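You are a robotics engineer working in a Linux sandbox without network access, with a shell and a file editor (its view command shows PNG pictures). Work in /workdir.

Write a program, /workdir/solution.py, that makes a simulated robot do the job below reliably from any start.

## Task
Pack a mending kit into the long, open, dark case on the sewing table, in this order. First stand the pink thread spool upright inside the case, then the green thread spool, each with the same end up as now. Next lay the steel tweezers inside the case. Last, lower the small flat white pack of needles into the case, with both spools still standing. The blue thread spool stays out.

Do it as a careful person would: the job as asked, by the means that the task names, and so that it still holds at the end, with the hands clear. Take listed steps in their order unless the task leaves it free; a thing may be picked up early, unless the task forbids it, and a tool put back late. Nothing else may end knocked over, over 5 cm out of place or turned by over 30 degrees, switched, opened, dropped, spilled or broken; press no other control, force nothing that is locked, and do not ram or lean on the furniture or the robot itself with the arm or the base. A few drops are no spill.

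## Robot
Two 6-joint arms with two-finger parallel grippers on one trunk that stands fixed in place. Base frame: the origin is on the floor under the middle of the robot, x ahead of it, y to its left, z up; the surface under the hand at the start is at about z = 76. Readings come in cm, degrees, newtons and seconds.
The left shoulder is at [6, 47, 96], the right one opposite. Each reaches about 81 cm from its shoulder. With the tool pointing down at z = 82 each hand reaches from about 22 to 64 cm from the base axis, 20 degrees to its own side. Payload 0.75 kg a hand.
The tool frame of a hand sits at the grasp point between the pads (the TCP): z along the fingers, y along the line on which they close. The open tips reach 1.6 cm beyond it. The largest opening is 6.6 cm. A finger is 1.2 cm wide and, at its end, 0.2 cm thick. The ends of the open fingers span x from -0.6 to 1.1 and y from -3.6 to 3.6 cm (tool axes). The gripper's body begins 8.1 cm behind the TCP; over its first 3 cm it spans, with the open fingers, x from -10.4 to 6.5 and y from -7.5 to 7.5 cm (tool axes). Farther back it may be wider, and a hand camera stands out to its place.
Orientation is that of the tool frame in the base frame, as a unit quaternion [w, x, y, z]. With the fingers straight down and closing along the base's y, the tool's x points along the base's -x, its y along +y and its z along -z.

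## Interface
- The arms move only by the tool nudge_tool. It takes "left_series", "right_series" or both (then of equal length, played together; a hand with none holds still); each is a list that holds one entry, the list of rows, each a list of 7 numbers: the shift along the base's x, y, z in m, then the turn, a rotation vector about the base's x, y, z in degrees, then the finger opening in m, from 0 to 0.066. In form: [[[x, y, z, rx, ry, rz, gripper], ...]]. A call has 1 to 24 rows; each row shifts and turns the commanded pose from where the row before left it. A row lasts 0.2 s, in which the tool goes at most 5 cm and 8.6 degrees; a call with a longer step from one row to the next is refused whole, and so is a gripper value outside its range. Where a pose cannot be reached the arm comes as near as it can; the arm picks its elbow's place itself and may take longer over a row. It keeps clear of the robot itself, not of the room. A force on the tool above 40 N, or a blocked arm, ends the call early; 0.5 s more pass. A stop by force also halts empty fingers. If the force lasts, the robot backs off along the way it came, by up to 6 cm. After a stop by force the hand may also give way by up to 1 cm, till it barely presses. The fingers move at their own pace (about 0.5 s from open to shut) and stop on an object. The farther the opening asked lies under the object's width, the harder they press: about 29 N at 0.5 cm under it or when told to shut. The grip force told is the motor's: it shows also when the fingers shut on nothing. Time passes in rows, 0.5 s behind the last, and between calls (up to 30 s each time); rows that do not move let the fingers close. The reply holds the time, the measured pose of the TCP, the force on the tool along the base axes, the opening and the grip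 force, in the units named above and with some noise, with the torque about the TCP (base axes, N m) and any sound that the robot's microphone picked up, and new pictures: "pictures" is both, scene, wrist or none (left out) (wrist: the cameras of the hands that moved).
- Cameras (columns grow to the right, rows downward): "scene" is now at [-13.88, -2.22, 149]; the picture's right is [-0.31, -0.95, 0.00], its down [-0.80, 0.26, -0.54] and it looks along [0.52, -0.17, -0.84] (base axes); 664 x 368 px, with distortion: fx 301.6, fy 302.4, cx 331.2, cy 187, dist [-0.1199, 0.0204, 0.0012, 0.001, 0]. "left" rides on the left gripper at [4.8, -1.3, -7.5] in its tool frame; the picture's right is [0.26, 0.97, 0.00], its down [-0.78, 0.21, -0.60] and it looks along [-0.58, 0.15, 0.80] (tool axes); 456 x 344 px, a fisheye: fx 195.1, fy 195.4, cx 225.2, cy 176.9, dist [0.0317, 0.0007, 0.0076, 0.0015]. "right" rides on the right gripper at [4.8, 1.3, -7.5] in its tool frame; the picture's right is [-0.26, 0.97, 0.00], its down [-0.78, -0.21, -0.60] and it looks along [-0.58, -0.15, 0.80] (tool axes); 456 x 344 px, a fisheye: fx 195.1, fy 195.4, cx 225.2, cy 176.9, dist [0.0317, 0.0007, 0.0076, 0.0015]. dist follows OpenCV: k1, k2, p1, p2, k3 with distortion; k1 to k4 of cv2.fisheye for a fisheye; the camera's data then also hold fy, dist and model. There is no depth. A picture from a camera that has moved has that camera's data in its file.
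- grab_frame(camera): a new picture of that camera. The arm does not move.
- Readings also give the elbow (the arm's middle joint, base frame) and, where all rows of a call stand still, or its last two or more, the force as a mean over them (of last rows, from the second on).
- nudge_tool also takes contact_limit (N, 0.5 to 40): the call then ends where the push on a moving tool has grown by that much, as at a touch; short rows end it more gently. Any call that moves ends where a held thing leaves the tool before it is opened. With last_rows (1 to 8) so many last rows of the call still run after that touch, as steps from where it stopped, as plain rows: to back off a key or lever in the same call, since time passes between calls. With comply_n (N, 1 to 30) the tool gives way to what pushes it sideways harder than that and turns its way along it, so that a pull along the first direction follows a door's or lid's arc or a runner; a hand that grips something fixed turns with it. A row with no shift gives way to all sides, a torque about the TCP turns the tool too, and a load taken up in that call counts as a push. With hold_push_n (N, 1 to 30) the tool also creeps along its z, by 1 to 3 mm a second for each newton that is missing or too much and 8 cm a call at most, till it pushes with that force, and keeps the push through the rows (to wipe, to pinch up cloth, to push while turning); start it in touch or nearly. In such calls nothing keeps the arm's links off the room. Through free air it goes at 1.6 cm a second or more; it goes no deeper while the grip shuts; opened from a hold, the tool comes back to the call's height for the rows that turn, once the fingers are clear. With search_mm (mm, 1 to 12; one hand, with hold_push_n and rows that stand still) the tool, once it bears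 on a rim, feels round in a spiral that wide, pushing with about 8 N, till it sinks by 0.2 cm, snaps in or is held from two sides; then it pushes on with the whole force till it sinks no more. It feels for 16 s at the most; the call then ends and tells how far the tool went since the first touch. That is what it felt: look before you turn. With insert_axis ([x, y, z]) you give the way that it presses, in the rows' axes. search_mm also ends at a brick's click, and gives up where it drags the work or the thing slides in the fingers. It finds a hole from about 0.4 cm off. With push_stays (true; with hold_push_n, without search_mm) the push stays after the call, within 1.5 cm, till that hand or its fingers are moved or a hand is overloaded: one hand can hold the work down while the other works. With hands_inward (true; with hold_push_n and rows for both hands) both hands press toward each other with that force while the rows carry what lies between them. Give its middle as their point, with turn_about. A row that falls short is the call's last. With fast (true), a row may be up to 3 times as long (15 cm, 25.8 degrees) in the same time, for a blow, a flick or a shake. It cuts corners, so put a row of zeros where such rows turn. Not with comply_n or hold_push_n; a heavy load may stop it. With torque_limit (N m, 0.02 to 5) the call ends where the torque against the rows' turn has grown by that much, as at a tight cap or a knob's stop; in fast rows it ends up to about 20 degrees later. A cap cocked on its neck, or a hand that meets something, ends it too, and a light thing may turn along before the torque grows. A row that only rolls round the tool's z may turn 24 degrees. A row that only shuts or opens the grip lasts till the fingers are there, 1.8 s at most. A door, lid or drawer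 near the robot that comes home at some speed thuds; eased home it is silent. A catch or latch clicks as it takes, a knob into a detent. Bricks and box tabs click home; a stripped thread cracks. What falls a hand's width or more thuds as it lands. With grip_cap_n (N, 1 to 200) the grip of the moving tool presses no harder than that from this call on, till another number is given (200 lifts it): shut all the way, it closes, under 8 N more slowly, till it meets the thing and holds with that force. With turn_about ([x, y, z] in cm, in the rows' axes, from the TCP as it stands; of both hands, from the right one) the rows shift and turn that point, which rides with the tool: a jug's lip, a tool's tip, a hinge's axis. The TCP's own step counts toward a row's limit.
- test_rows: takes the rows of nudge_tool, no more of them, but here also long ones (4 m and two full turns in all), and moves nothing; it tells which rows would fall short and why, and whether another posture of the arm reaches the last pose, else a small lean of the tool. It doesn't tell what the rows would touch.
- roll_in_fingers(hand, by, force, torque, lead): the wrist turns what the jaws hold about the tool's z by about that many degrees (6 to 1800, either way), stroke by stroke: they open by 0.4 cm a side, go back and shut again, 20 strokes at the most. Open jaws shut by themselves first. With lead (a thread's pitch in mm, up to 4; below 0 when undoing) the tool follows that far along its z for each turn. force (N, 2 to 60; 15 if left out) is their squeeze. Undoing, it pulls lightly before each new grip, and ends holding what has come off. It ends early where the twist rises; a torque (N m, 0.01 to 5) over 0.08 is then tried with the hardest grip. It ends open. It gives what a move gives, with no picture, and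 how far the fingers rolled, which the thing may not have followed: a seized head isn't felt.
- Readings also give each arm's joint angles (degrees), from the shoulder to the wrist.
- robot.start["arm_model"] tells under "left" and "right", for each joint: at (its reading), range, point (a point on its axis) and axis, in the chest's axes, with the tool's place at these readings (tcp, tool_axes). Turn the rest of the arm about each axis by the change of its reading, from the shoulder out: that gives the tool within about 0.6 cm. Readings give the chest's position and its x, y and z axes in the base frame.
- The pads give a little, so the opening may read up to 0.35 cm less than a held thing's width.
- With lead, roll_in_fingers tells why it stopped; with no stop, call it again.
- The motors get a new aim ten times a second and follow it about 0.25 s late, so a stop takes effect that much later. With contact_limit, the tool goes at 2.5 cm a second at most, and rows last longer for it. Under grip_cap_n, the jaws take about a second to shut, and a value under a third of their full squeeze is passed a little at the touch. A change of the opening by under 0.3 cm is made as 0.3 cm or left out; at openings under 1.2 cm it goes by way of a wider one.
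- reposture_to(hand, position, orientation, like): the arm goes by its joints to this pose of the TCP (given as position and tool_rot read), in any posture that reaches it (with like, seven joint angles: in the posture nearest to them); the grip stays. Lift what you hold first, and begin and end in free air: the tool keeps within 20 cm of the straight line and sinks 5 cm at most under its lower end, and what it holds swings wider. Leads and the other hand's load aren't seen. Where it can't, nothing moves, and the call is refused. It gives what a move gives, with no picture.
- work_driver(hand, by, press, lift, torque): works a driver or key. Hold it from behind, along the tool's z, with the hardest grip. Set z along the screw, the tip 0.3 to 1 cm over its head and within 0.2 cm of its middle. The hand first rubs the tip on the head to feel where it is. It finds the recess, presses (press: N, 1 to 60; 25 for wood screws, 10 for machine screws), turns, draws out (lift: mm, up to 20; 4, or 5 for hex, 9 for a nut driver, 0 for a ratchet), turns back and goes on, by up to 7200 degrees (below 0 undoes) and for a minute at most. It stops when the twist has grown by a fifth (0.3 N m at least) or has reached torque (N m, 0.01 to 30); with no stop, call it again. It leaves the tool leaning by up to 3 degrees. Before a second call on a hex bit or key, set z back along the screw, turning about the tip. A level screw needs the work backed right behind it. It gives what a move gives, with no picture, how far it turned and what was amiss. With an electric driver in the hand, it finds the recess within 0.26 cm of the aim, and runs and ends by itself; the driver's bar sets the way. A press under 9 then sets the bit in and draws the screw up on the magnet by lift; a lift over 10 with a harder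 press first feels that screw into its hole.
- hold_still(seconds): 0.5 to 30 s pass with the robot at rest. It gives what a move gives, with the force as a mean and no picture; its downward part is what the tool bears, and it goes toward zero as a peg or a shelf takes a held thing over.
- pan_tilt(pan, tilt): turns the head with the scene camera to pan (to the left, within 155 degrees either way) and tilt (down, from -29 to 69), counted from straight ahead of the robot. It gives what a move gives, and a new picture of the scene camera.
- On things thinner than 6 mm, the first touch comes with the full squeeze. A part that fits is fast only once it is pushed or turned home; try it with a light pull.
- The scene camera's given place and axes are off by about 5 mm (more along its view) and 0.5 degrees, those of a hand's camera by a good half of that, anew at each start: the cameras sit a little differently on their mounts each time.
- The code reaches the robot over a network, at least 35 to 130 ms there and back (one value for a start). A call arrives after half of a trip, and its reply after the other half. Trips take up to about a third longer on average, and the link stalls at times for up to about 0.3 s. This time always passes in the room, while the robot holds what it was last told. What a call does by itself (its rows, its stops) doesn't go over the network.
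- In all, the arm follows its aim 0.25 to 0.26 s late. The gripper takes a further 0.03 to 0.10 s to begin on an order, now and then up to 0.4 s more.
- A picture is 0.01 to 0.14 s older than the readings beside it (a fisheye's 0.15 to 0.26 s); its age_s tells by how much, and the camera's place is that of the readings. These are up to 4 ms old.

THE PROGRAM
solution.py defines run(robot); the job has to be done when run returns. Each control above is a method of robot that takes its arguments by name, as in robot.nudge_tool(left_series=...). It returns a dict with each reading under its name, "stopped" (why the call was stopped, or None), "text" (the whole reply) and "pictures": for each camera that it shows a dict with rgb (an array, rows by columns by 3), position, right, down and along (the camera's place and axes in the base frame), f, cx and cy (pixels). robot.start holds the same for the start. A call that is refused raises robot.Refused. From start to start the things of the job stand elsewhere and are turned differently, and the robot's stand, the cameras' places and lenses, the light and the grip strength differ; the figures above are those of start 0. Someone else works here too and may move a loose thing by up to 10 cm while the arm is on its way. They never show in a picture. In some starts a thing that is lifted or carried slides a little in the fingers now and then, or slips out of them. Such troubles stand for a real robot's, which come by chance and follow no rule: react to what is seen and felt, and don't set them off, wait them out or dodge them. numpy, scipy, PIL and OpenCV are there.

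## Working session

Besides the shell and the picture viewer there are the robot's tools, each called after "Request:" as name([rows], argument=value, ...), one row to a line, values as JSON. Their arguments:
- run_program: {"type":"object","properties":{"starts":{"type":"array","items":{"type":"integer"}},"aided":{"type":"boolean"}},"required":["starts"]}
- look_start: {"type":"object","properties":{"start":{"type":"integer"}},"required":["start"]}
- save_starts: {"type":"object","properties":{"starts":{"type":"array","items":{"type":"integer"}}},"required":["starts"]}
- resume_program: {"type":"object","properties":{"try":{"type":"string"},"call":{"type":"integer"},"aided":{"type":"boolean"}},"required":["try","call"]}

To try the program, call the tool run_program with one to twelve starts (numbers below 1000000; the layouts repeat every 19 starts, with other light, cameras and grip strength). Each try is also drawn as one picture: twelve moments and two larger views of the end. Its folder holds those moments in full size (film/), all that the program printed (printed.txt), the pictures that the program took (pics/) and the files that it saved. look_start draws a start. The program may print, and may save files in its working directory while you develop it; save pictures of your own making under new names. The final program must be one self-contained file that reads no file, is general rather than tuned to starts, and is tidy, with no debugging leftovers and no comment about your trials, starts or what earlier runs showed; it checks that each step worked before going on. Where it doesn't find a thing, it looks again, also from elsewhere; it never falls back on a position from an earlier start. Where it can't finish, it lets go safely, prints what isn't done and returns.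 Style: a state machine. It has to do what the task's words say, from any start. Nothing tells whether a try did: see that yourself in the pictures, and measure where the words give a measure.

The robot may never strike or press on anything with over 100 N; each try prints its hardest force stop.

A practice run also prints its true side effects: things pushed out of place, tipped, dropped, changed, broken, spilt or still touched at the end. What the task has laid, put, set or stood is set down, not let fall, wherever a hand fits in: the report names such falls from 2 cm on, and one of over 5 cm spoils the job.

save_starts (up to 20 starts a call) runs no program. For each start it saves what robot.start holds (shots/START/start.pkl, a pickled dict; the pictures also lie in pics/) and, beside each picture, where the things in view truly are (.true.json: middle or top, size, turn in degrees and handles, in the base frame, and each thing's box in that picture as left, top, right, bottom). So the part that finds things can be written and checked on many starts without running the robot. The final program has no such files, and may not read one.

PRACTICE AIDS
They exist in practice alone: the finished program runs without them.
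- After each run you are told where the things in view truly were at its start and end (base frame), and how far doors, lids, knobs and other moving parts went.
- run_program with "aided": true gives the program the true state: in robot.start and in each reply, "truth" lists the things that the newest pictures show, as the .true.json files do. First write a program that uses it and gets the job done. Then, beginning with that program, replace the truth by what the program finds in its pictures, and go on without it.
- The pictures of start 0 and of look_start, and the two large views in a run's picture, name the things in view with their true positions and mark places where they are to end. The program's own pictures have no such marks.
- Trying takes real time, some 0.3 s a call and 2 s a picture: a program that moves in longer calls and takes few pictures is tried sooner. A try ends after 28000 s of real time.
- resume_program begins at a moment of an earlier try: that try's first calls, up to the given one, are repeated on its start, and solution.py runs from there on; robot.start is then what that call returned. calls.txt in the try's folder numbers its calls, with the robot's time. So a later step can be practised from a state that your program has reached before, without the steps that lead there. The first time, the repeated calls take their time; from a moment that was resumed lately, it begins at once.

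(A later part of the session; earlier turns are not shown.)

Request:
run_program(starts=[0], aided=true)

```text
start 0: the program ran to its end; ended at 233 s after 120 calls; force stops 0; side effects: none; picture: runs/009_start0/film.png
truly, at the start (base frame, cm): thread spool middle [34.7, 19.1, 78.1], turned 91.0 degrees; eyelet case top [35.9, 1.4, 76.4], turned 11.0 degrees; thread spool middle [40.5, -25.9, 78.1], turned -2.0 degrees; tweezers middle [25.3, 20.6, 76.4], turned -107.0 degrees; black case of eyelet boxes middle [35.9, 1.4, 80.3], turned 11.0 degrees; sealed pack of machine needles middle [23.4, -14.7, 76.4], turned -173.0 degrees; handwheel middle [43.0, 22.3, 93.5], turned to 0.0 degrees (shut 0.0, open 360.0); lamp key middle [45.6, 29.8, 102.5], slid to -0.0 (shut 0.0, open 0.3); tack key middle [45.6, 33.7, 102.5], slid to -0.0 (shut 0.0, open 0.3); reverse lever middle [35.1, 34.7, 89.2], turned to -0.0 degrees (shut 0.0, open 22.0); seam key middle [45.6, 37.5, 102.5], slid to -0.0 (shut 0.0, open 0.3); winder latch middle [43.3, 43.8, 100.3], turned to 0.0 degrees (shut 0.0, open 48.0); stitch length dial middle [35.9, 43.8, 89.2], turned to 90.0 degrees (shut 0.0, open 180.0); main switch middle [59.5, 17.0, 82.6], turned to 180.0 degrees (shut 0.0, open 180.0); thread spool middle [50.1, -28.0, 78.1], turned -90.0 degrees; winder spindle middle [45.0, 47.5, 99.6], turned to 0.0 degrees (shut 0.0, open 360.0)
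truly, at the end (base frame, cm): thread spool middle [33.9, 3.6, 78.5], turned 120.0 degrees; eyelet case top [36.3, 1.6, 76.4], turned 11.0 degrees; thread spool middle [34.5, 0.2, 78.5], turned -123.0 degrees; tweezers middle [43.6, 3.3, 76.8], turned 9.0 degrees; black case of eyelet boxes middle [36.3, 1.6, 80.3], turned 11.0 degrees; sealed pack of machine needles middle [26.9, -0.6, 76.8], turned 9.0 degrees; pre-tension nut middle [36.3, 62.5, 98.0], turned to 135.0 degrees (shut 0.0, open 270.0); winder latch middle [43.3, 43.8, 100.3], turned to 0.0 degrees (shut 0.0, open 48.0); winder spindle middle [45.0, 47.5, 99.6], turned to 0.0 degrees (shut 0.0, open 360.0); seam key middle [45.6, 37.5, 102.5], slid to -0.0 (shut 0.0, open 0.3); foot pressure screw middle [44.8, 66.3, 101.9], turned to 135.0 degrees (shut 0.0, open 270.0); stitch length dial middle [35.9, 43.8, 89.2], turned to 90.0 degrees (shut 0.0, open 180.0); tack key middle [45.6, 33.7, 102.5], slid to -0.0 (shut 0.0, open 0.3); lamp key middle [45.6, 29.8, 102.5], slid to -0.0 (shut 0.0, open 0.3); reverse lever middle [35.1, 34.7, 89.2], turned to -0.0 degrees (shut 0.0, open 22.0); handwheel middle [43.0, 22.3, 93.5], turned to 0.0 degrees (shut 0.0, open 360.0)
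truly, parts that move: handwheel turns from 0 (shut) to 360 (open) degrees: 0 at the start, 0 to 0 on the way, 0 at the end; lamp key slides from 0 (shut) to 3 (open) mm: -0 at the start, -0 to -0 on the way, -0 at the end; tack key slides from 0 (shut) to 3 (open) mm: -0 at the start, -0 to -0 on the way, -0 at the end; reverse lever turns from 0 (shut) to 22 (open) degrees: -0 at the start, -0 to -0 on the way, -0 at the end; seam key slides from 0 (shut) to 3 (open) mm: -0 at the start, -0 to -0 on the way, -0 at the end; winder latch turns from 0 (shut) to 48 (open) degrees: 0 at the start, 0 to 0 on the way, 0 at the end; stitch length dial turns from 0 (shut) to 180 (open) degrees: 90 at the start, 90 to 90 on the way, 90 at the end; main switch turns from 0 (shut) to 180 (open) degrees: 180 at the start, 180 to 180 on the way, 180 at the end
6  -1.1  76.4 104.7  -5.    0.3   5.7   0.    0.    0. ] 2s
Setback: the needle pack is not in the fingers
plan pack right pick [ 23.4 -14.7  76.  277.   -5.    0.    0.    0.    0.    0. ] place [26.7 -1.2 76.4 97.5 -5.  -0.5  4.1  0.   0.   0. ] 2s
  opening 2.92
  held pack [-0.21  0.03  1.39] 3
  held pack [-0.07  0.08  1.36] 2
  truth pink off by [ 0.3  0.2] 78.5 0
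  truth green off by [ 0.3  0.1] 78.5 0
  truth tweezers off by [ 0.4  0.2] 76.8 0
  truth case off by [ 0.4  0.2] 80.3 0
  truth pack off by [ 0.23  0.56] 76.8 0
plan pack right pick [ 23.4 -14.7  76.  277.   -5.    0.    0.    0.    0.    0. ] place [26.7 -1.2 76.4 97.5 -5.  -0.5  4.1  0.   0.   0. ] 0s
The kit is packed.
```

```bash
cd /workdir; cat runs/009_start0/printed.txt | tr -s ' '
```

```text
plan pink left pick [ 34.7 19.1 76. 255. -15. 0. 0. 0. 0. 0. ] place [ 33.7 3.5 76.4 284.9 -15. 0. 0. 0. 0. 0. ] 7s
 opening 2.2
 held pink [ 0.15 -0.01 1.03] 3
 held pink [ 0.22 -0. 1.05] 1
 truth pink off by [-0.1 -0.11] 78.5 0
plan green right pick [ 40.5 -25.9 76. 45. 10. 0. 0. 0. 0. 0. ] place [ 34.2 -0.3 76.4 284.6 10. 0. 0. 0. 0. 0. ] 4s
 opening 2.27
 truth pink off by [ 0.7 -3.3] 88.6 5
 truth pink off by [-0.7 3.3] 78.5 0
 truth pink off by [ 0.2 -3.6] 82.5 2
 truth pink off by [-0.2 3.6] 78.5 0
 truth green off by [ 0.02 0.44] 78.5 0
plan tweezers left pick [ 25.3 20.6 76. 253. 0. 0. 0. 0. 0. 0. ] place [42.8 2.7 76.4 7.6 0. 1.6 -0.5 0. 0. 0. ] 3s
 opening 0.79
 held tweezers [ 0.07 0.21 1.22] 5
 held tweezers [-0. 0.18 1.26] 3
 truth tweezers off by [ 0.39 0.35] 76.8 0
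plan pack right pick [ 23.4 -14.7 76. 277. -5. 0. 0. 0. 0. 0. ] place [ 26.6 -1.1 76.4 104.7 -5. 0.3 5.7 0. 0. 0. ] 2s
Setback: the needle pack is not in the fingers
plan pack right pick [ 23.4 -14.7 76. 277. -5. 0. 0. 0. 0. 0. ] place [26.7 -1.2 76.4 97.5 -5. -0.5 4.1 0. 0. 0. ] 2s
 opening 2.92
 held pack [-0.21 0.03 1.39] 3
 held pack [-0.07 0.08 1.36] 2
 truth pink off by [ 0.3 0.2] 78.5 0
 truth green off by [ 0.3 0.1] 78.5 0
 truth tweezers off by [ 0.4 0.2] 76.8 0
 truth case off by [ 0.4 0.2] 80.3 0
 truth pack off by [ 0.23 0.56] 76.8 0
plan pack right pick [ 23.4 -14.7 76. 277. -5. 0. 0. 0. 0. 0. ] place [26.7 -1.2 76.4 97.5 -5. -0.5 4.1 0. 0. 0. ] 0s
The kit is packed.
 
```

```bash
cd /workdir && ls -la . src runs shots | head -120 && wc -l src/*.py
```

```text
.:
total 3360
drwxr-xr-x  9 agent agent    4096 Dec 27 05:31 .
drwxr-xr-x 22 root  root     4096 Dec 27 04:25 ..
drwxr-xr-x  2 agent agent    4096 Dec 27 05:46 __pycache__
-rw-r--r--  1 agent agent     458 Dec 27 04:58 box.py
-rw-r--r--  1 agent agent      37 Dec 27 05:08 build.sh
-rw-r--r--  1 agent agent   41906 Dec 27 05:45 core.py
-rw-r--r--  1 agent agent     495 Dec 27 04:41 d1.py
-rw-r--r--  1 agent agent     858 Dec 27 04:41 d2.py
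-rw-r--r--  1 agent agent    1226 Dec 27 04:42 d3.py
-rw-r--r--  1 agent agent     574 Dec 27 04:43 d4.py
-rw-r--r--  1 agent agent     930 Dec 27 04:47 d5.py
-rw-r--r--  1 agent agent    2813 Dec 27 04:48 d6.py
-rw-r--r--  1 agent agent    4610 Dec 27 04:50 d7.py
-rw-r--r--  1 agent agent    1095 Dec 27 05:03 d8.py
-rw-r--r--  1 agent agent    3362 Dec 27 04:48 dev.py
-rw-r--r--  1 agent agent    4202 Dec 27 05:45 devrun.py
-rw-r--r--  1 agent agent     741 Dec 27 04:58 e2.py
-rw-r--r--  1 agent agent     627 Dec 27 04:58 e3.py
-rw-r--r--  1 agent agent     898 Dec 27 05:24 e4.py
-rw-r--r--  1 agent agent    2013 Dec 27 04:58 env.py
-rw-r--r--  1 agent agent    2177 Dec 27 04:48 fing.pkl
-rw-r--r--  1 agent agent    1031 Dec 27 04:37 g1.py
-rw-r--r--  1 agent agent    2117 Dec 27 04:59 g2.py
-rw-r--r--  1 agent agent 2685488 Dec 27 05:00 hull.npy
-rw-r--r--  1 agent agent    1018 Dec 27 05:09 lay.py
drwxr-xr-x  2 agent agent    4096 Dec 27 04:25 pics
-rw-r--r--  1 agent agent     767 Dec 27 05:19 plot.py
drwxr-xr-x 12 agent agent    4096 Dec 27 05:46 runs
drwxr-xr-x 22 agent agent    4096 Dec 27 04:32 shots
-rw-r--r--  1 agent agent     101 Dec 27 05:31 solution.py
drwxr-xr-x  2 agent agent    4096 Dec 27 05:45 src
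drwxr-xr-x  3 agent agent    4096 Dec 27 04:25 start0
-rw-r--r--  1 agent agent     715 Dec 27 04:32 tab.py
-rw-r--r--  1 agent agent     882 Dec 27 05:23 tdiag.py
-rw-r--r--  1 agent agent    2174 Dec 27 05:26 tplan.py
-rw-r--r--  1 agent agent  542569 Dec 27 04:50 trk.pkl
-rw-r--r--  1 agent agent    4985 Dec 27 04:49 trk.py
-rw-r--r--  1 agent agent     158 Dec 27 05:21 two.sh
drwxr-xr-x  2 agent agent    4096 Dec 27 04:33 v

runs:
total 48
drwxr-xr-x 12 agent agent 4096 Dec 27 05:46 .
drwxr-xr-x  9 agent agent 4096 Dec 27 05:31 ..
drwxr-xr-x  4 agent agent 4096 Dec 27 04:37 002_start4
drwxr-xr-x  4 agent agent 4096 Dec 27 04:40 003_start4
drwxr-xr-x  4 agent agent 4096 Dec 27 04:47 004_start17
drwxr-xr-x  4 agent agent 4096 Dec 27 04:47 004_start7
drwxr-xr-x  4 agent agent 4096 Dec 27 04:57 005_start17
drwxr-xr-x  4 agent agent 4096 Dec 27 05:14 006_start1
drwxr-xr-x  4 agent agent 4096 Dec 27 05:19 007_start1
drwxr-xr-x  4 agent agent 4096 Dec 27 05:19 007_start4
drwxr-xr-x  4 agent agent 4096 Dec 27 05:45 008_start0
drwxr-xr-x  4 agent agent 4096 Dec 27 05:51 009_start0

shots:
total 88
drwxr-xr-x 22 agent agent 4096 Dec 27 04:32 .
drwxr-xr-x  9 agent agent 4096 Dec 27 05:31 ..
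drwxr-xr-x  3 agent agent 4096 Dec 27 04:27 0
drwxr-xr-x  3 agent agent 4096 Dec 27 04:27 1
drwxr-xr-x  3 agent agent 4096 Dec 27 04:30 10
drwxr-xr-x  3 agent agent 4096 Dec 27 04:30 11
drwxr-xr-x  3 agent agent 4096 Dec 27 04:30 12
drwxr-xr-x  3 agent agent 4096 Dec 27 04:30 13
drwxr-xr-x  3 agent agent 4096 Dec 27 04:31 14
drwxr-xr-x  3 agent agent 4096 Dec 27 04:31 15
drwxr-xr-x  3 agent agent 4096 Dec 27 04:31 16
drwxr-xr-x  3 agent agent 4096 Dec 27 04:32 17
drwxr-xr-x  3 agent agent 4096 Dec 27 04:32 18
drwxr-xr-x  3 agent agent 4096 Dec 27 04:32 19
drwxr-xr-x  3 agent agent 4096 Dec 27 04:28 2
drwxr-xr-x  3 agent agent 4096 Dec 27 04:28 3
drwxr-xr-x  3 agent agent 4096 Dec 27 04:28 4
drwxr-xr-x  3 agent agent 4096 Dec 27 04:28 5
drwxr-xr-x  3 agent agent 4096 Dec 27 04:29 6
drwxr-xr-x  3 agent agent 4096 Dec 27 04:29 7
drwxr-xr-x  3 agent agent 4096 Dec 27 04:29 8
drwxr-xr-x  3 agent agent 4096 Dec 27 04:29 9

src:
total 56
drwxr-xr-x 2 agent agent  4096 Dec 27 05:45 .
drwxr-xr-x 9 agent agent  4096 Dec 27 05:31 ..
-rw-r--r-- 1 agent agent 11155 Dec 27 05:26 p1_geom.py
-rw-r--r-- 1 agent agent 13272 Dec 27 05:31 p2_plan.py
-rw-r--r-- 1 agent agent     0 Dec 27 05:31 p3_see.py
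-rw-r--r-- 1 agent agent  5237 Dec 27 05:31 p4_arm.py
-rw-r--r-- 1 agent agent 12242 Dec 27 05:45 p5_job.py
  251 src/p1_geom.py
  259 src/p2_plan.py
    0 src/p3_see.py
  107 src/p4_arm.py
  286 src/p5_job.py
  903 total
```

```bash
cd /workdir && cat src/p1_geom.py
```

```text
"""Pack the mending kit: pink spool, green spool, tweezers, needle pack into the dark case.

Units are cm and degrees, in the base frame. The parts, in order: models and kinematics, planning,
seeing, moving an arm, and the state machine that does the job.
"""
from collections import namedtuple

import cv2
import numpy as np
from scipy.spatial.transform import Rotation

# ------------------------------------------------------------------------------------------ models

HANDS = ('left', 'right')
ORDER = ('pink', 'green', 'tweezers', 'pack')
SPOOLS = ('pink', 'green', 'blue')
TITLE = {'pink': 'pink spool', 'green': 'green spool', 'blue': 'blue spool', 'tweezers': 'tweezers',
         'pack': 'needle pack', 'case': 'case', 'machine': 'sewing machine'}

# Length, width and height. The fingers close across the width.
SIZE = {'case': (31.0, 10.5, 8.6), 'tweezers': (12.0, 0.9, 0.8), 'pack': (5.5, 3.0, 0.8),
        **dict.fromkeys(SPOOLS, (2.8, 2.8, 4.3))}
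TABLE, WALL = 76.0, 0.4
FLOOR, RIM = TABLE + WALL, TABLE + SIZE['case'][2]
INSIDE = np.array(SIZE['case'][:2]) / 2 - WALL

# The machine and its fittings as (x0, x1, y0, y1, z0, z1). Their frame has its origin under the
# handwheel, x toward the back of the table and y toward the needle.
MACHINE = (
    (-9.3, 9.3, 2.8, 51, 76, 76.8),                                         # bed
    (-5.5, 6.6, 4.2, 19, 76, 88), (-5.3, 6.6, 4.2, 49, 87, 99.3),           # pillar, arm
    (-5.3, 5.5, 38, 49, 76, 106), (-3, 5, 19, 38, 99, 103),                 # head, bobbin winder
    (-4.4, 4.6, 2.2, 4.5, 88, 98.3), (-9.3, -5, 8, 24.5, 86.5, 92),         # belt cover, lever
    (0.5, 7.5, 5, 17.5, 99.3, 103), (5.5, 8, 6, 16.5, 103, 106.8),          # keys, display
    (12.3, 20.5, -9.3, -1.3, 76, 81.6), (14.5, 18.5, -7.3, -3.3, 81, 84),   # switch box, knob
    (1, 12.5, -0.2, 3, 76, 78.5), (5, 7.2, 2.2, 4.5, 76, 100),              # rod, cable
    (24.5, 32.5, -30, -8.8, 76, 99), (27.5, 29.5, -20.3, -18.3, 76, 135),   # thread stand
    (23.5, 33, -48.5, -38, 76, 88), (27, 33, -46, -40, 76, 135))            # socket
WHEEL = ((-4, 4, -0.9, 2.2, 89.5, 97.5), (-3.5, 3.5, -1.75, 0, 90, 97))
TABLE_TOP = (-21.5, 30, -54.3, 55)
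DECK = (-40, 16.8, -63, 63, 60, 83.3)

SHOULDER = {'left': np.array([6., 47, 96]), 'right': np.array([6., -47, 96])}
LINKS = np.array([[0, 0, 0], [5.955, 0, 30], [30, 0, 0], [0, 0, 0], [0, 0, 0], [20, 0, 0]])
JOINT_AXES = (2, 1, 1, 0, 1, 0)
JOINT_MIN = np.array([-150, -95, -55, -165, -100, -168])
JOINT_MAX = np.array([150, 66, 80, 165, 121, 168])
FLANGE = np.array([[0., 0, 1], [0, 1, 0], [-1, 0, 0]])
UP = np.array([0., 0, 1])
FULL_OPEN = 6.6


def turn(axis, degrees):
    """Rotation matrices about base axis 0, 1 or 2."""
    angle = np.radians(degrees)
    a, b = (axis + 1) % 3, (axis + 2) % 3
    matrix = np.zeros(np.shape(angle) + (3, 3))
    matrix[..., axis, axis] = 1
    matrix[..., a, a] = matrix[..., b, b] = np.cos(angle)
    matrix[..., b, a] = np.sin(angle)
    matrix[..., a, b] = -np.sin(angle)
    return matrix


def spin(vector):
    """The matrix of a rotation vector."""
    return cv2.Rodrigues(np.radians(vector))[0]


def spin_of(matrix):
    return Rotation.from_matrix(matrix).as_rotvec(degrees=True)


def apply(matrices, vectors):
    return np.einsum('...ij,...j->...i', matrices, vectors)


def unit(vectors):
    return vectors / np.maximum(np.linalg.norm(vectors, axis=-1, keepdims=True), 1e-9)


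def wrap(degrees, period=360):
    return (degrees + period / 2) % period - period / 2


def grid(*axes):
    return np.stack(np.meshgrid(*axes, indexing='ij'), -1).reshape(-1, len(axes)).astype(float)


def from_frame(frame, points):
    """Points of a level frame (x, y, yaw) in the base frame; heights stay as they are."""
    return np.asarray(points, float) @ turn(2, frame[2]).T + [frame[0], frame[1], 0]


def to_frame(frame, points):
    return (np.asarray(points, float) - [frame[0], frame[1], 0]) @ turn(2, frame[2])


def tool_axes(yaw, tilt):
    """The tool with its closing line level and its fingers leaning toward the yaw by the tilt."""
    return turn(2, yaw) @ turn(1, 180 - np.asarray(tilt, float))


def chain(hand, joints):
    """For each joint the end of its link, and the axes of that link."""
    point, axes, ends, frames = SHOULDER[hand], np.eye(3), [], []
    for k, axis in enumerate(JOINT_AXES):
        axes = axes @ turn(axis, joints[..., k])
        point = point + axes @ LINKS[k]
        ends.append(point)
        frames.append(axes)
    return ends, frames


def forward(hand, joints):
    ends, frames = chain(hand, joints)
    return ends[-1], frames[-1] @ FLANGE


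def inverse(hand, position, axes, like=None):
    """Joint angles with the elbow up, and the wrist nearest to like, or else least rolled.

    A pose out of reach gives a straight elbow, which lies beyond the limits.
    """
    upper, fore = np.linalg.norm(LINKS[1]), LINKS[2, 0]
    crank = np.arctan2(LINKS[1, 0], LINKS[1, 2])
    x, y, z = np.moveaxis(position - LINKS[5, 0] * axes[..., 2] - SHOULDER[hand], -1, 0)
    span = np.sqrt(x * x + y * y + z * z)
    lift = np.arccos(np.clip((upper ** 2 + span ** 2 - fore ** 2) / (2 * upper * span), -1, 1))
    bend = np.arccos(np.clip((upper ** 2 + fore ** 2 - span ** 2) / (2 * upper * fore), -1, 1))
    waist, shoulder, elbow = np.degrees(
        [np.arctan2(y, x), np.arctan2(np.hypot(x, y), z) - lift - crank, np.pi / 2 - bend + crank])
    m = np.swapaxes(turn(2, waist) @ turn(1, shoulder + elbow), -1, -2) @ axes @ FLANGE.T
    roll, bend, twist = np.degrees([np.arctan2(m[..., 1, 0], -m[..., 2, 0]), np.arccos(np.clip(m[..., 0, 0], -1, 1)),
                                    np.arctan2(m[..., 0, 1], m[..., 0, 2])])
    near_roll, near_twist = (0, 0) if like is None else (like[..., 3], like[..., 5])
    flip = np.abs(wrap(roll - near_roll)) > (100 if like is None else 90)
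    return np.stack([waist, shoulder, elbow, near_roll + wrap(roll + 180 * flip - near_roll),
                     np.where(flip, -bend, bend), near_twist + wrap(twist + 180 * flip - near_twist)], -1)


def within_limits(joints):
    """True where all joints are in range and the wrist is not nearly straight."""
    return np.all((joints >= JOINT_MIN) & (joints <= JOINT_MAX), axis=-1) & (np.abs(joints[..., 4]) > 14)


def finger_points(opening):
    """Points on both fingers, in the tool frame."""
    points = []
    for z in (1.6, 0.7, -0.3, -1.4, -2.5, -3.6, -4.7, -5.8, -6.9):
        low, high = (-0.1 - 0.41 * (1.6 - z), 0.86 + 0.31 * (1.6 - z)) if z > -5.5 else (-2.1, 2.1)
        thick = np.interp(z, (-5.5, -3, 1.6), (2.85, 2.25, 0.2))
        points += [(x, side * (opening / 2 + y), z) for side in (1, -1)
                   for x, y in ((low, 0), (high, 0), (low, thick), (high, thick), ((low + high) / 2, thick))]
    return np.array(points)


def body_spheres(hand):
    """The gripper behind its fingers as spheres (x, y, z, radius), in the tool frame."""
    lens = -1.3 if hand == 'left' else 1.3
    return np.vstack([
        grid((-2, 2), np.linspace(-7.5, 7.5, 11), [-7.4], [0]), grid((-2, 2), (-7.5, 7.5), [-9.8], [0]),
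        grid((2.8, 4.6, 6.4), (lens - 1.2, lens + 1.2), (-7.3, -9.1), [0]),
        grid([-1.2], [0], [-11], [3.2]), grid((-5.5, -7.5, -9.6), (-0.8, 0.8), [-12.2], [2]),
        grid([0], [0], (-14, -17, -20), [3.4])])


def solid(frame, extent, grow=0., radius=0.):
    """A box as (x, y, z, yaw, half sizes, radius), from its extent in a level frame.

    A positive radius rounds its upright edges, a negative one those along its y.
    """
    low, high = np.array(extent[::2], float), np.array(extent[1::2], float)
    return np.r_[from_frame(frame, (low + high) / 2), frame[2], (high - low) / 2 + grow, radius]


def thing_solid(name, pose, base, grow=0.):
    length, width, height = SIZE[name]
    extent = (-length / 2, length / 2, -width / 2, width / 2, base, base + height)
    return solid(pose, extent, grow, width / 2 if name in SPOOLS else 0.)


def case_walls(pose):
    """The walls, thickened outward so that none can slip between two points of the gripper."""
    (a, b), thick = INSIDE, 1.8
    return [solid(pose, extent + (TABLE, RIM)) for extent in (
        (a, a + thick, -b, b), (-a - thick, -a, -b, b),
        (-a - thick, a + thick, b, b + thick), (-a - thick, a + thick, -b - thick, -b))]


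def fixed_solids(machine, grow=0.):
    wheel = [solid(machine, extent, grow, extent[0] - grow) for extent in WHEEL]
    return [solid(machine, extent, grow) for extent in MACHINE] + wheel + [solid((0, 0, 0), DECK)]


def distance(box, x, y, z):
    """Signed distance from points to one solid."""
    cx, cy, cz, yaw, hx, hy, hz, radius = box.astype(x.dtype)
    cos, sin = np.cos(np.radians(yaw)), np.sin(np.radians(yaw))
    x, y = x - cx, y - cy
    a, b, rise = np.abs(x * cos + y * sin) - hx, np.abs(y * cos - x * sin) - hy, np.abs(z - cz) - hz
    if radius < 0:
        b, rise, radius = rise, b, -radius
    return corner_distance(corner_distance(a + radius, b + radius) - radius, rise)


def corner_distance(a, b):
    return np.sqrt(np.maximum(a, 0) ** 2 + np.maximum(b, 0) ** 2) + np.minimum(np.maximum(a, b), 0)


def clearance(points, solids, radii=0., far=4.):
    """For each set of spheres (N, P, 3) its least distance to the solids, up to far."""
    least = np.full(len(points), far)
    if len(points):
        x, y, z = np.moveaxis(points, -1, 0).astype(np.float32, order='C')
        middle = points.mean(1)
        bound = (np.linalg.norm(points - middle[:, None], axis=-1) + radii).max(1)
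        for box in solids:
            near = np.flatnonzero(distance(box, *middle.T) - bound < least)
            if len(near):
                gaps = distance(box, x[near], y[near], z[near]) - np.float32(radii)
                least[near] = np.minimum(least[near], gaps.min(1))
    return least


def arm_gaps(hand, joints, opening, solids, load=None):
    """Clearance of the fingers with their load, of the gripper's body and of the arm's links."""
    ends, frames = chain(hand, joints)
    to_base = np.swapaxes(frames[-1] @ FLANGE, -1, -2)
    fingers = finger_points(opening) @ to_base + ends[-1][:, None]
    if load is not None:
        fingers = np.concatenate([fingers, load @ to_base + ends[-1][:, None]], 1)
    spheres = body_spheres(hand)
    body = spheres[:, :3] @ to_base + ends[-1][:, None]
    share = np.linspace(0, 1, 10)[:, None]
    links = ends[1][:, None] * (1 - share) + ends[2][:, None] * share
    above_table = (body[..., 2] - spheres[:, 3]).min(1) - TABLE - 0.5
    return np.stack([clearance(fingers, solids),
                     np.minimum(clearance(body, solids, spheres[:, 3]), above_table),
                     clearance(links, solids, 3.5)], -1)


def thing_points(name):
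    """Points round the foot and the top of a thing, from the middle of its foot."""
    length, width, height = SIZE[name]
    if name in SPOOLS:
        ring = turn(2, np.arange(0, 360, 45)) @ [width / 2, 0, 0]
        return np.vstack([ring, ring + height * UP])
    along = np.linspace(-length / 2, length / 2, round(length / 1.5) + 1)
    return grid(along, (-width / 2, width / 2), [0])
```

```bash
cd /workdir && cat src/p2_plan.py
```

```text
# ---------------------------------------------------------------------------------------- planning

# A hold is a way to have a thing in the hand at its support: the place under the thing's middle, its yaw,
# the tilt of the grip, and the pitch and roll of the thing itself (it may touch with one edge only).
# Then comes the way out: its first leg leans from straight up toward the tool's own axis, and its second
# leg has a slope along the base's x and y.
X, Y, Z, YAW, TILT, PITCH, ROLL, LEAN, OUT_X, OUT_Y = range(10)
TILTS = np.arange(-55., 66, 5)
HOVER = 10.5
EASY_SPAN = 57.5
MIN_GAP, GOOD_GAP = 0.3, 1.3
REGRASP_COST, UNFIT = 12., 100.


def first_leg(name):
    """How far back the fingertips are clear of the thing."""
    return 3.3 if name in SPOOLS else 1.7


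def pick_opening(name):
    return SIZE[name][1] + 1.9


def release_opening(name):
    return SIZE[name][1] + (1.2 if name in SPOOLS else 0.8)


def foot_in_tool(name, tilt):
    """Where the middle of a thing's foot lies in the tool frame, when it is gripped at that tilt."""
    up = tool_axes(0, tilt)[..., 2, :]
    if name in SPOOLS:
        return np.array([0.4, 0, 0.6]) - 2.9 * up
    return np.array([0.4, 0, 1.6]) - (0.1 + 0.5 * np.abs(up[..., :1])) * up


def load_points(name, tilt, foot=None):
    """A gripped thing's points in the tool frame."""
    foot = foot_in_tool(name, tilt) if foot is None else foot
    return thing_points(name) @ tool_axes(0, tilt) + foot[..., None, :]


def rise(name, holds):
    """How high the middle of a thing stays when its lowest edge, or a fingertip, is down."""
    slopes = np.abs(np.sin(np.radians(holds[..., [PITCH, ROLL]])))
    return slopes @ [SIZE[name][0] / 2, release_opening(name) / 2]


def hold_pose(name, hand, holds, back=0., foot=None):
    """The tool's position and axes at a hold, or so far back on the way out of it."""
    axes = turn(2, holds[..., YAW]) @ turn(0, holds[..., ROLL]) @ tool_axes(0, holds[..., TILT] + holds[..., PITCH])
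    foot = foot_in_tool(name, holds[..., TILT]) if foot is None else foot
    position = holds[..., :3] + rise(name, holds)[..., None] * UP - apply(axes, foot)
    if back == 0:
        return position, axes
    lean = holds[..., LEAN, None]
    way = min(back, first_leg(name)) * unit((1 - lean) * UP - lean * axes[..., 2]) \
        + max(back - first_leg(name), 0) * unit(holds[..., [OUT_X, OUT_Y, X]] * [1, 1, 0] + UP)
    # Where the way out would stretch the arm further, the tool leans toward the shoulder instead.
    wrist = position - LINKS[5, 0] * axes[..., 2] - SHOULDER[hand]
    excess = np.linalg.norm(wrist + way, axis=-1) - np.maximum(np.linalg.norm(wrist, axis=-1), EASY_SPAN)
    sway = unit(np.cross(axes[..., 2], wrist + way)) * np.clip(excess, 0, 3)[..., None] / 18
    return position + way, Rotation.from_rotvec(sway).as_matrix() @ axes if sway.size else axes


def gap_cost(gaps):
    return 5 * np.maximum(GOOD_GAP - gaps, 0) ** 2 + (gaps < MIN_GAP) * UNFIT * (1 + MIN_GAP - gaps)


def hold_costs(name, hand, holds, opening, solids, foot=None):
    """How awkward each hold is with its way out: UNFIT or more if it collides, infinite if hopeless."""
    down = inverse(hand, *hold_pose(name, hand, holds, 0, foot))
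    joints = np.stack([down] + [inverse(hand, *hold_pose(name, hand, holds, back, foot), down)
                                for back in np.linspace(first_leg(name), HOVER, 4)])
    smooth = np.abs(np.diff(joints, axis=0)).max((0, 2)) < 30
    alive = np.flatnonzero(within_limits(joints).all(0) & smooth)
    gaps = np.full((len(holds), 3), 4.)
    for k, step in enumerate(joints):
        load = load_points(name, holds[alive, TILT], foot) if k or np.any(holds[:, Z] > TABLE) else None
        gaps[alive] = np.minimum(gaps[alive], arm_gaps(hand, step[alive], opening, solids, load))
        alive = alive[gaps[alive].min(1) > -1.2]
    posture = (np.maximum(-36 - joints[..., 2].min(0), 0) / 12) ** 2 \
        + (np.maximum(35 - np.abs(joints[..., 4]).min(0), 0) / 14) ** 2 + 2 * (down[:, 4] < 0) \
        + (down[:, 3] / 90) ** 2 + (down[:, 5] / 200) ** 2 + (holds[:, TILT] / (40 if name in SPOOLS else 30)) ** 2
    detour = 0.2 * holds[:, LEAN] + 0.5 * np.hypot(holds[:, OUT_X], holds[:, OUT_Y])
    fall = rise(name, holds) + np.maximum(holds[:, Z] - FLOOR, 0)
    roughness = (6 if name in SPOOLS else 2) * fall + 3 * fall ** 2 + 2 * np.maximum(holds[:, Z] - FLOOR, 0) \
        + np.where(fall > 3.2, np.inf, 15 * (fall > 1.6))
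    costs = np.full(len(holds), np.inf)
    costs[alive] = (posture + detour + roughness + gap_cost(gaps).sum(1))[alive]
    return costs


def evolve(judge, seeds, steps, cell, rounds, rng, keep=130):
    """Improve holds by random steps, keeping the best of each cell. Returns those that fit, and their costs."""
    def thin(pool):
        pool = pool[np.argsort(pool[:, -1])]
        pool = pool[np.sort(np.unique(np.round(pool[:, :-1] / cell), axis=0, return_index=True)[1])]
        return pool[np.argsort(pool[:, -1] - rng.exponential(2, len(pool)))[:keep]]

    def judged(holds):
        holds[:, YAW] %= 360
        holds[:, LEAN] = np.clip(holds[:, LEAN], 0, 1.3)
        rows = np.column_stack(judge(holds))
        return rows[np.isfinite(rows[:, -1])]

    pool = thin(judged(seeds))
    for spread in np.geomspace(1, 0.2, rounds):
        if len(pool):
            parents = pool[(len(pool) * rng.random(400) ** 1.5).astype(int), :-1]
            shifts = rng.normal(size=parents.shape) * steps * spread * (rng.random(parents.shape) < 0.7)
            pool = thin(np.vstack([pool, judged(parents + shifts)]))
    pool = pool[pool[:, -1] < UNFIT]
    return pool[:, :-1], pool[:, -1]


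def snap(values, choices):
    """For each value the index of the nearest choice."""
    return np.abs(values[:, None] - choices).argmin(1)


def table_holds(name, hand, spot, solids, rng, tilts=TILTS, foot=None, rounds=8, near=None):
    """For a thing at (x, y, z, yaw): the cheapest hold at each tilt, as {tilt: (cost, hold)}."""
    def judge(holds):
        holds[:, TILT] = tilts[snap(holds[:, TILT], tilts)]
        return holds, hold_costs(name, hand, holds, pick_opening(name), solids, foot)

    is_spool = name in SPOOLS
    yaws = np.arange(0, 360, 15) if is_spool else spot[3] + np.array([0, 180])
    seeds = grid(*spot[:3, None], yaws, tilts, [0], [0], [0, 1], [0], [0])
    if near is not None:
        seeds = near[None].copy()
    elif not rounds or judge(seeds)[1].min() < 1:
        rounds = 0
    else:
        detours = seeds[rng.integers(len(seeds), size=1500)]
        detours[:, OUT_X:] = rng.normal(0, 1.2, (1500, 2))
        seeds = np.vstack([seeds, detours])
    steps = np.array([0, 0, 0, 10 * is_spool, 6, 0, 4 * is_spool, 0.4, 0.8, 0.8])
    cell = np.array([np.inf] * 3 + [45, 5] + [np.inf] * 5)
    holds, costs = evolve(judge, seeds, steps, cell, rounds, rng)
    return {holds[k, TILT]: (costs[k], holds[k]) for k in np.argsort(-costs)}


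def case_holds(name, hand, case, solids, grip_costs, rng, foot=None):
    """A varied choice of holds that set a thing down in the case, with their costs."""
    tilts, base_costs = np.array(list(grip_costs)), np.array(list(grip_costs.values()))

    def judge(holds):
        holds[:, Z] = np.maximum(holds[:, Z], FLOOR)
        holds[:, TILT] = tilts[snap(holds[:, TILT], tilts)]
        footprint = thing_points(name) @ np.swapaxes(turn(2, holds[:, YAW]), -1, -2) + holds[:, None, :3]
        holds = holds[np.all(np.abs(to_frame(case, footprint)[..., :2]) < INSIDE - 0.5, axis=(1, 2))]
        holds = holds[within_limits(inverse(hand, *hold_pose(name, hand, holds, 0, foot)))][:600]
        costs = hold_costs(name, hand, holds, release_opening(name), solids, foot)
        return holds, costs + base_costs[snap(holds[:, TILT], tilts)]

    slant = {'tweezers': (0.7, 8, 2), 'pack': (0.7, 10, 9)}.get(name, (0, 0, 0))
    steps = np.array([1.5, 1.5, slant[0], 14, 7, *slant[1:], 0, 0, 0])
    count = 15000
    seeds = rng.normal(size=(count, 10)) * steps * [0, 0, 1, 0, 3, 1, 1, 0, 0, 0]
    places = rng.uniform(-1, 1, (count, 3)) * [INSIDE[0], INSIDE[1] * (1 if name in SPOOLS else 0.6), 0]
    seeds[:, :3] += from_frame(case, places) + FLOOR * UP
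    seeds[:, YAW] = rng.uniform(0, 360, count)
    cell = np.array([1.4, 1.4, 1.5, 60] + [np.inf] * 6)
    return evolve(judge, seeds, steps, cell, 5 if name in SPOOLS else 9, rng)


def crowding(first, first_holds, second, second_holds):
    """The cost of setting the second thing down at each hold, with the first lying at each of its own."""
    position, axes = hold_pose(second, None, second_holds)
    fingers = finger_points(release_opening(second))
    fingers = fingers[fingers[:, 2] > (-5 if first in SPOOLS else -1)] @ np.swapaxes(axes, -1, -2)
    resting = thing_points(second) @ np.swapaxes(turn(2, second_holds[:, YAW]), -1, -2)
    points = np.concatenate([fingers + position[:, None], resting + second_holds[:, None, :3]], 1)
    return gap_cost(np.array([
        clearance(points, [thing_solid(first, hold[[X, Y, YAW]], FLOOR, 0.15)], far=GOOD_GAP)
        for hold in first_holds]))


def choose_place(choices, rng):
    """Of {name: (holds, costs)}, in the order of packing: which hold of the first leaves the best room."""
    names = [name for name in choices if len(choices[name][1])]
    tables = {(a, b): crowding(a, choices[a][0], b, choices[b][0])
              for k, a in enumerate(names) for b in names[k + 1:]}
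    picked = {name: rng.integers(len(choices[name][1]), size=800) for name in names}
    for name in names[::-1] * 4:
        costs = np.tile(choices[name][1], (800, 1))
        for (a, b), table in tables.items():
            if name in (a, b):
                costs += table[picked[a]] if name == b else table.T[picked[b]]
        picked[name] = costs.argmin(1)
    totals = sum(choices[name][1][picked[name]] for name in names) \
        + sum(table[picked[a], picked[b]] for (a, b), table in tables.items())
    global DBG; DBG=totals.min()
    return picked[names[0]][np.argmin(totals)]


def table_spots(name, machine, solids, near):
    """Free places (x, y, z, yaw) on the table, the nearest first."""
    x0, x1, y0, y1 = TABLE_TOP
    points = from_frame(machine, grid(np.arange(x0 + 5, 10, 4), np.arange(y0 + 8, 12, 4), [TABLE + 1]))
    points = points[clearance(points[:, None], solids, far=20) > SIZE[name][0] / 2 + 2.5]
    points = points[np.argsort(np.linalg.norm(points[:, :2] - near[:2], axis=1))]
    yaws = [0] if name in SPOOLS else range(0, 180, 30)
    return [np.array([x, y, TABLE, yaw]) for x, y, _ in points for yaw in yaws]


def plan_regrasp(name, grips, wanted, spots, solids, rng, foot=None):
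    """Which of the grips {(hand, tilt): cost} to use, and the hold at which to put the thing down again,
    so that it can be taken with the wanted grip."""
    best, tried = (np.inf, None, None), 0
    for spot in spots:
        again = table_holds(name, wanted[0], spot, solids, rng, np.array([wanted[1]]), rounds=0)
        for hand in {hand for hand, _ in grips if again}:
            tilts = np.array([tilt for other, tilt in grips if other == hand])
            for tilt, (cost, hold) in table_holds(name, hand, spot, solids, rng, tilts, foot, 0).items():
                cost += grips[hand, tilt] + again[wanted[1]][0] + 0.05 * tried
                best = min(best, (cost, (hand, tilt), hold), key=lambda entry: entry[0])
        tried += np.isfinite(best[0])
        if tried > (10 if name in SPOOLS else 30):
            break
    return best[1:]


def joint_line(start, goal, step=2.):
    count = int(np.abs((goal - start) * [1, 1, 1, 0.5, 0.5, 0.4]).max() / step) + 1
    return np.linspace(start, goal, count + 1)[1:]


def plan_route(hand, start, goal, opening, solids, load, rng):
    """The corners of a free way through the joints from start to goal, or None.

    Away from its ends the way keeps well clear of the solids, and above the height of the case's rim.
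    """
    carried = finger_points(opening) if load is None else np.vstack([finger_points(opening), load])

    def margins(joints):
        position, axes = forward(hand, joints)
        lowest = position[:, 2] + (axes[:, 2] @ carried.T).min(1)
        return position, np.c_[arm_gaps(hand, joints, opening, solids, load), lowest - RIM]

    def raised(joints, amount):
        return np.clip(joints + amount * np.array([0, -1, 0.4, 0, 0.6, 0]), JOINT_MIN, JOINT_MAX)

    routes = [(start, goal)] + [(start, raised((start + goal) / 2, amount), goal) for amount in (5, 10, 20)]
    routes += [(start, raised(start, amount), raised(goal, amount), goal) for amount in (6, 12, 20, 30, 45)]
    for spread in np.linspace(4, 30, 400):
        corners = [raised(end + rng.normal(0, spread, 6) * [0.6, 0.6, 1, 0.4, 0.6, 0.6], spread * rng.random())
                   for end in (start, goal)]
        routes.append((start, *corners, goal))
    ends, end_margins = margins(np.array([start, goal]))
    for route in routes:
        places, found = margins(np.vstack([joint_line(a, b) for a, b in zip(route, route[1:])]))
        away = np.linalg.norm(places[:, None] - ends, axis=-1)
        if np.all(found >= np.minimum(2.2, (end_margins - 0.4 + 0.15 * away[..., None]).min(1))):
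            return route
    return None
```

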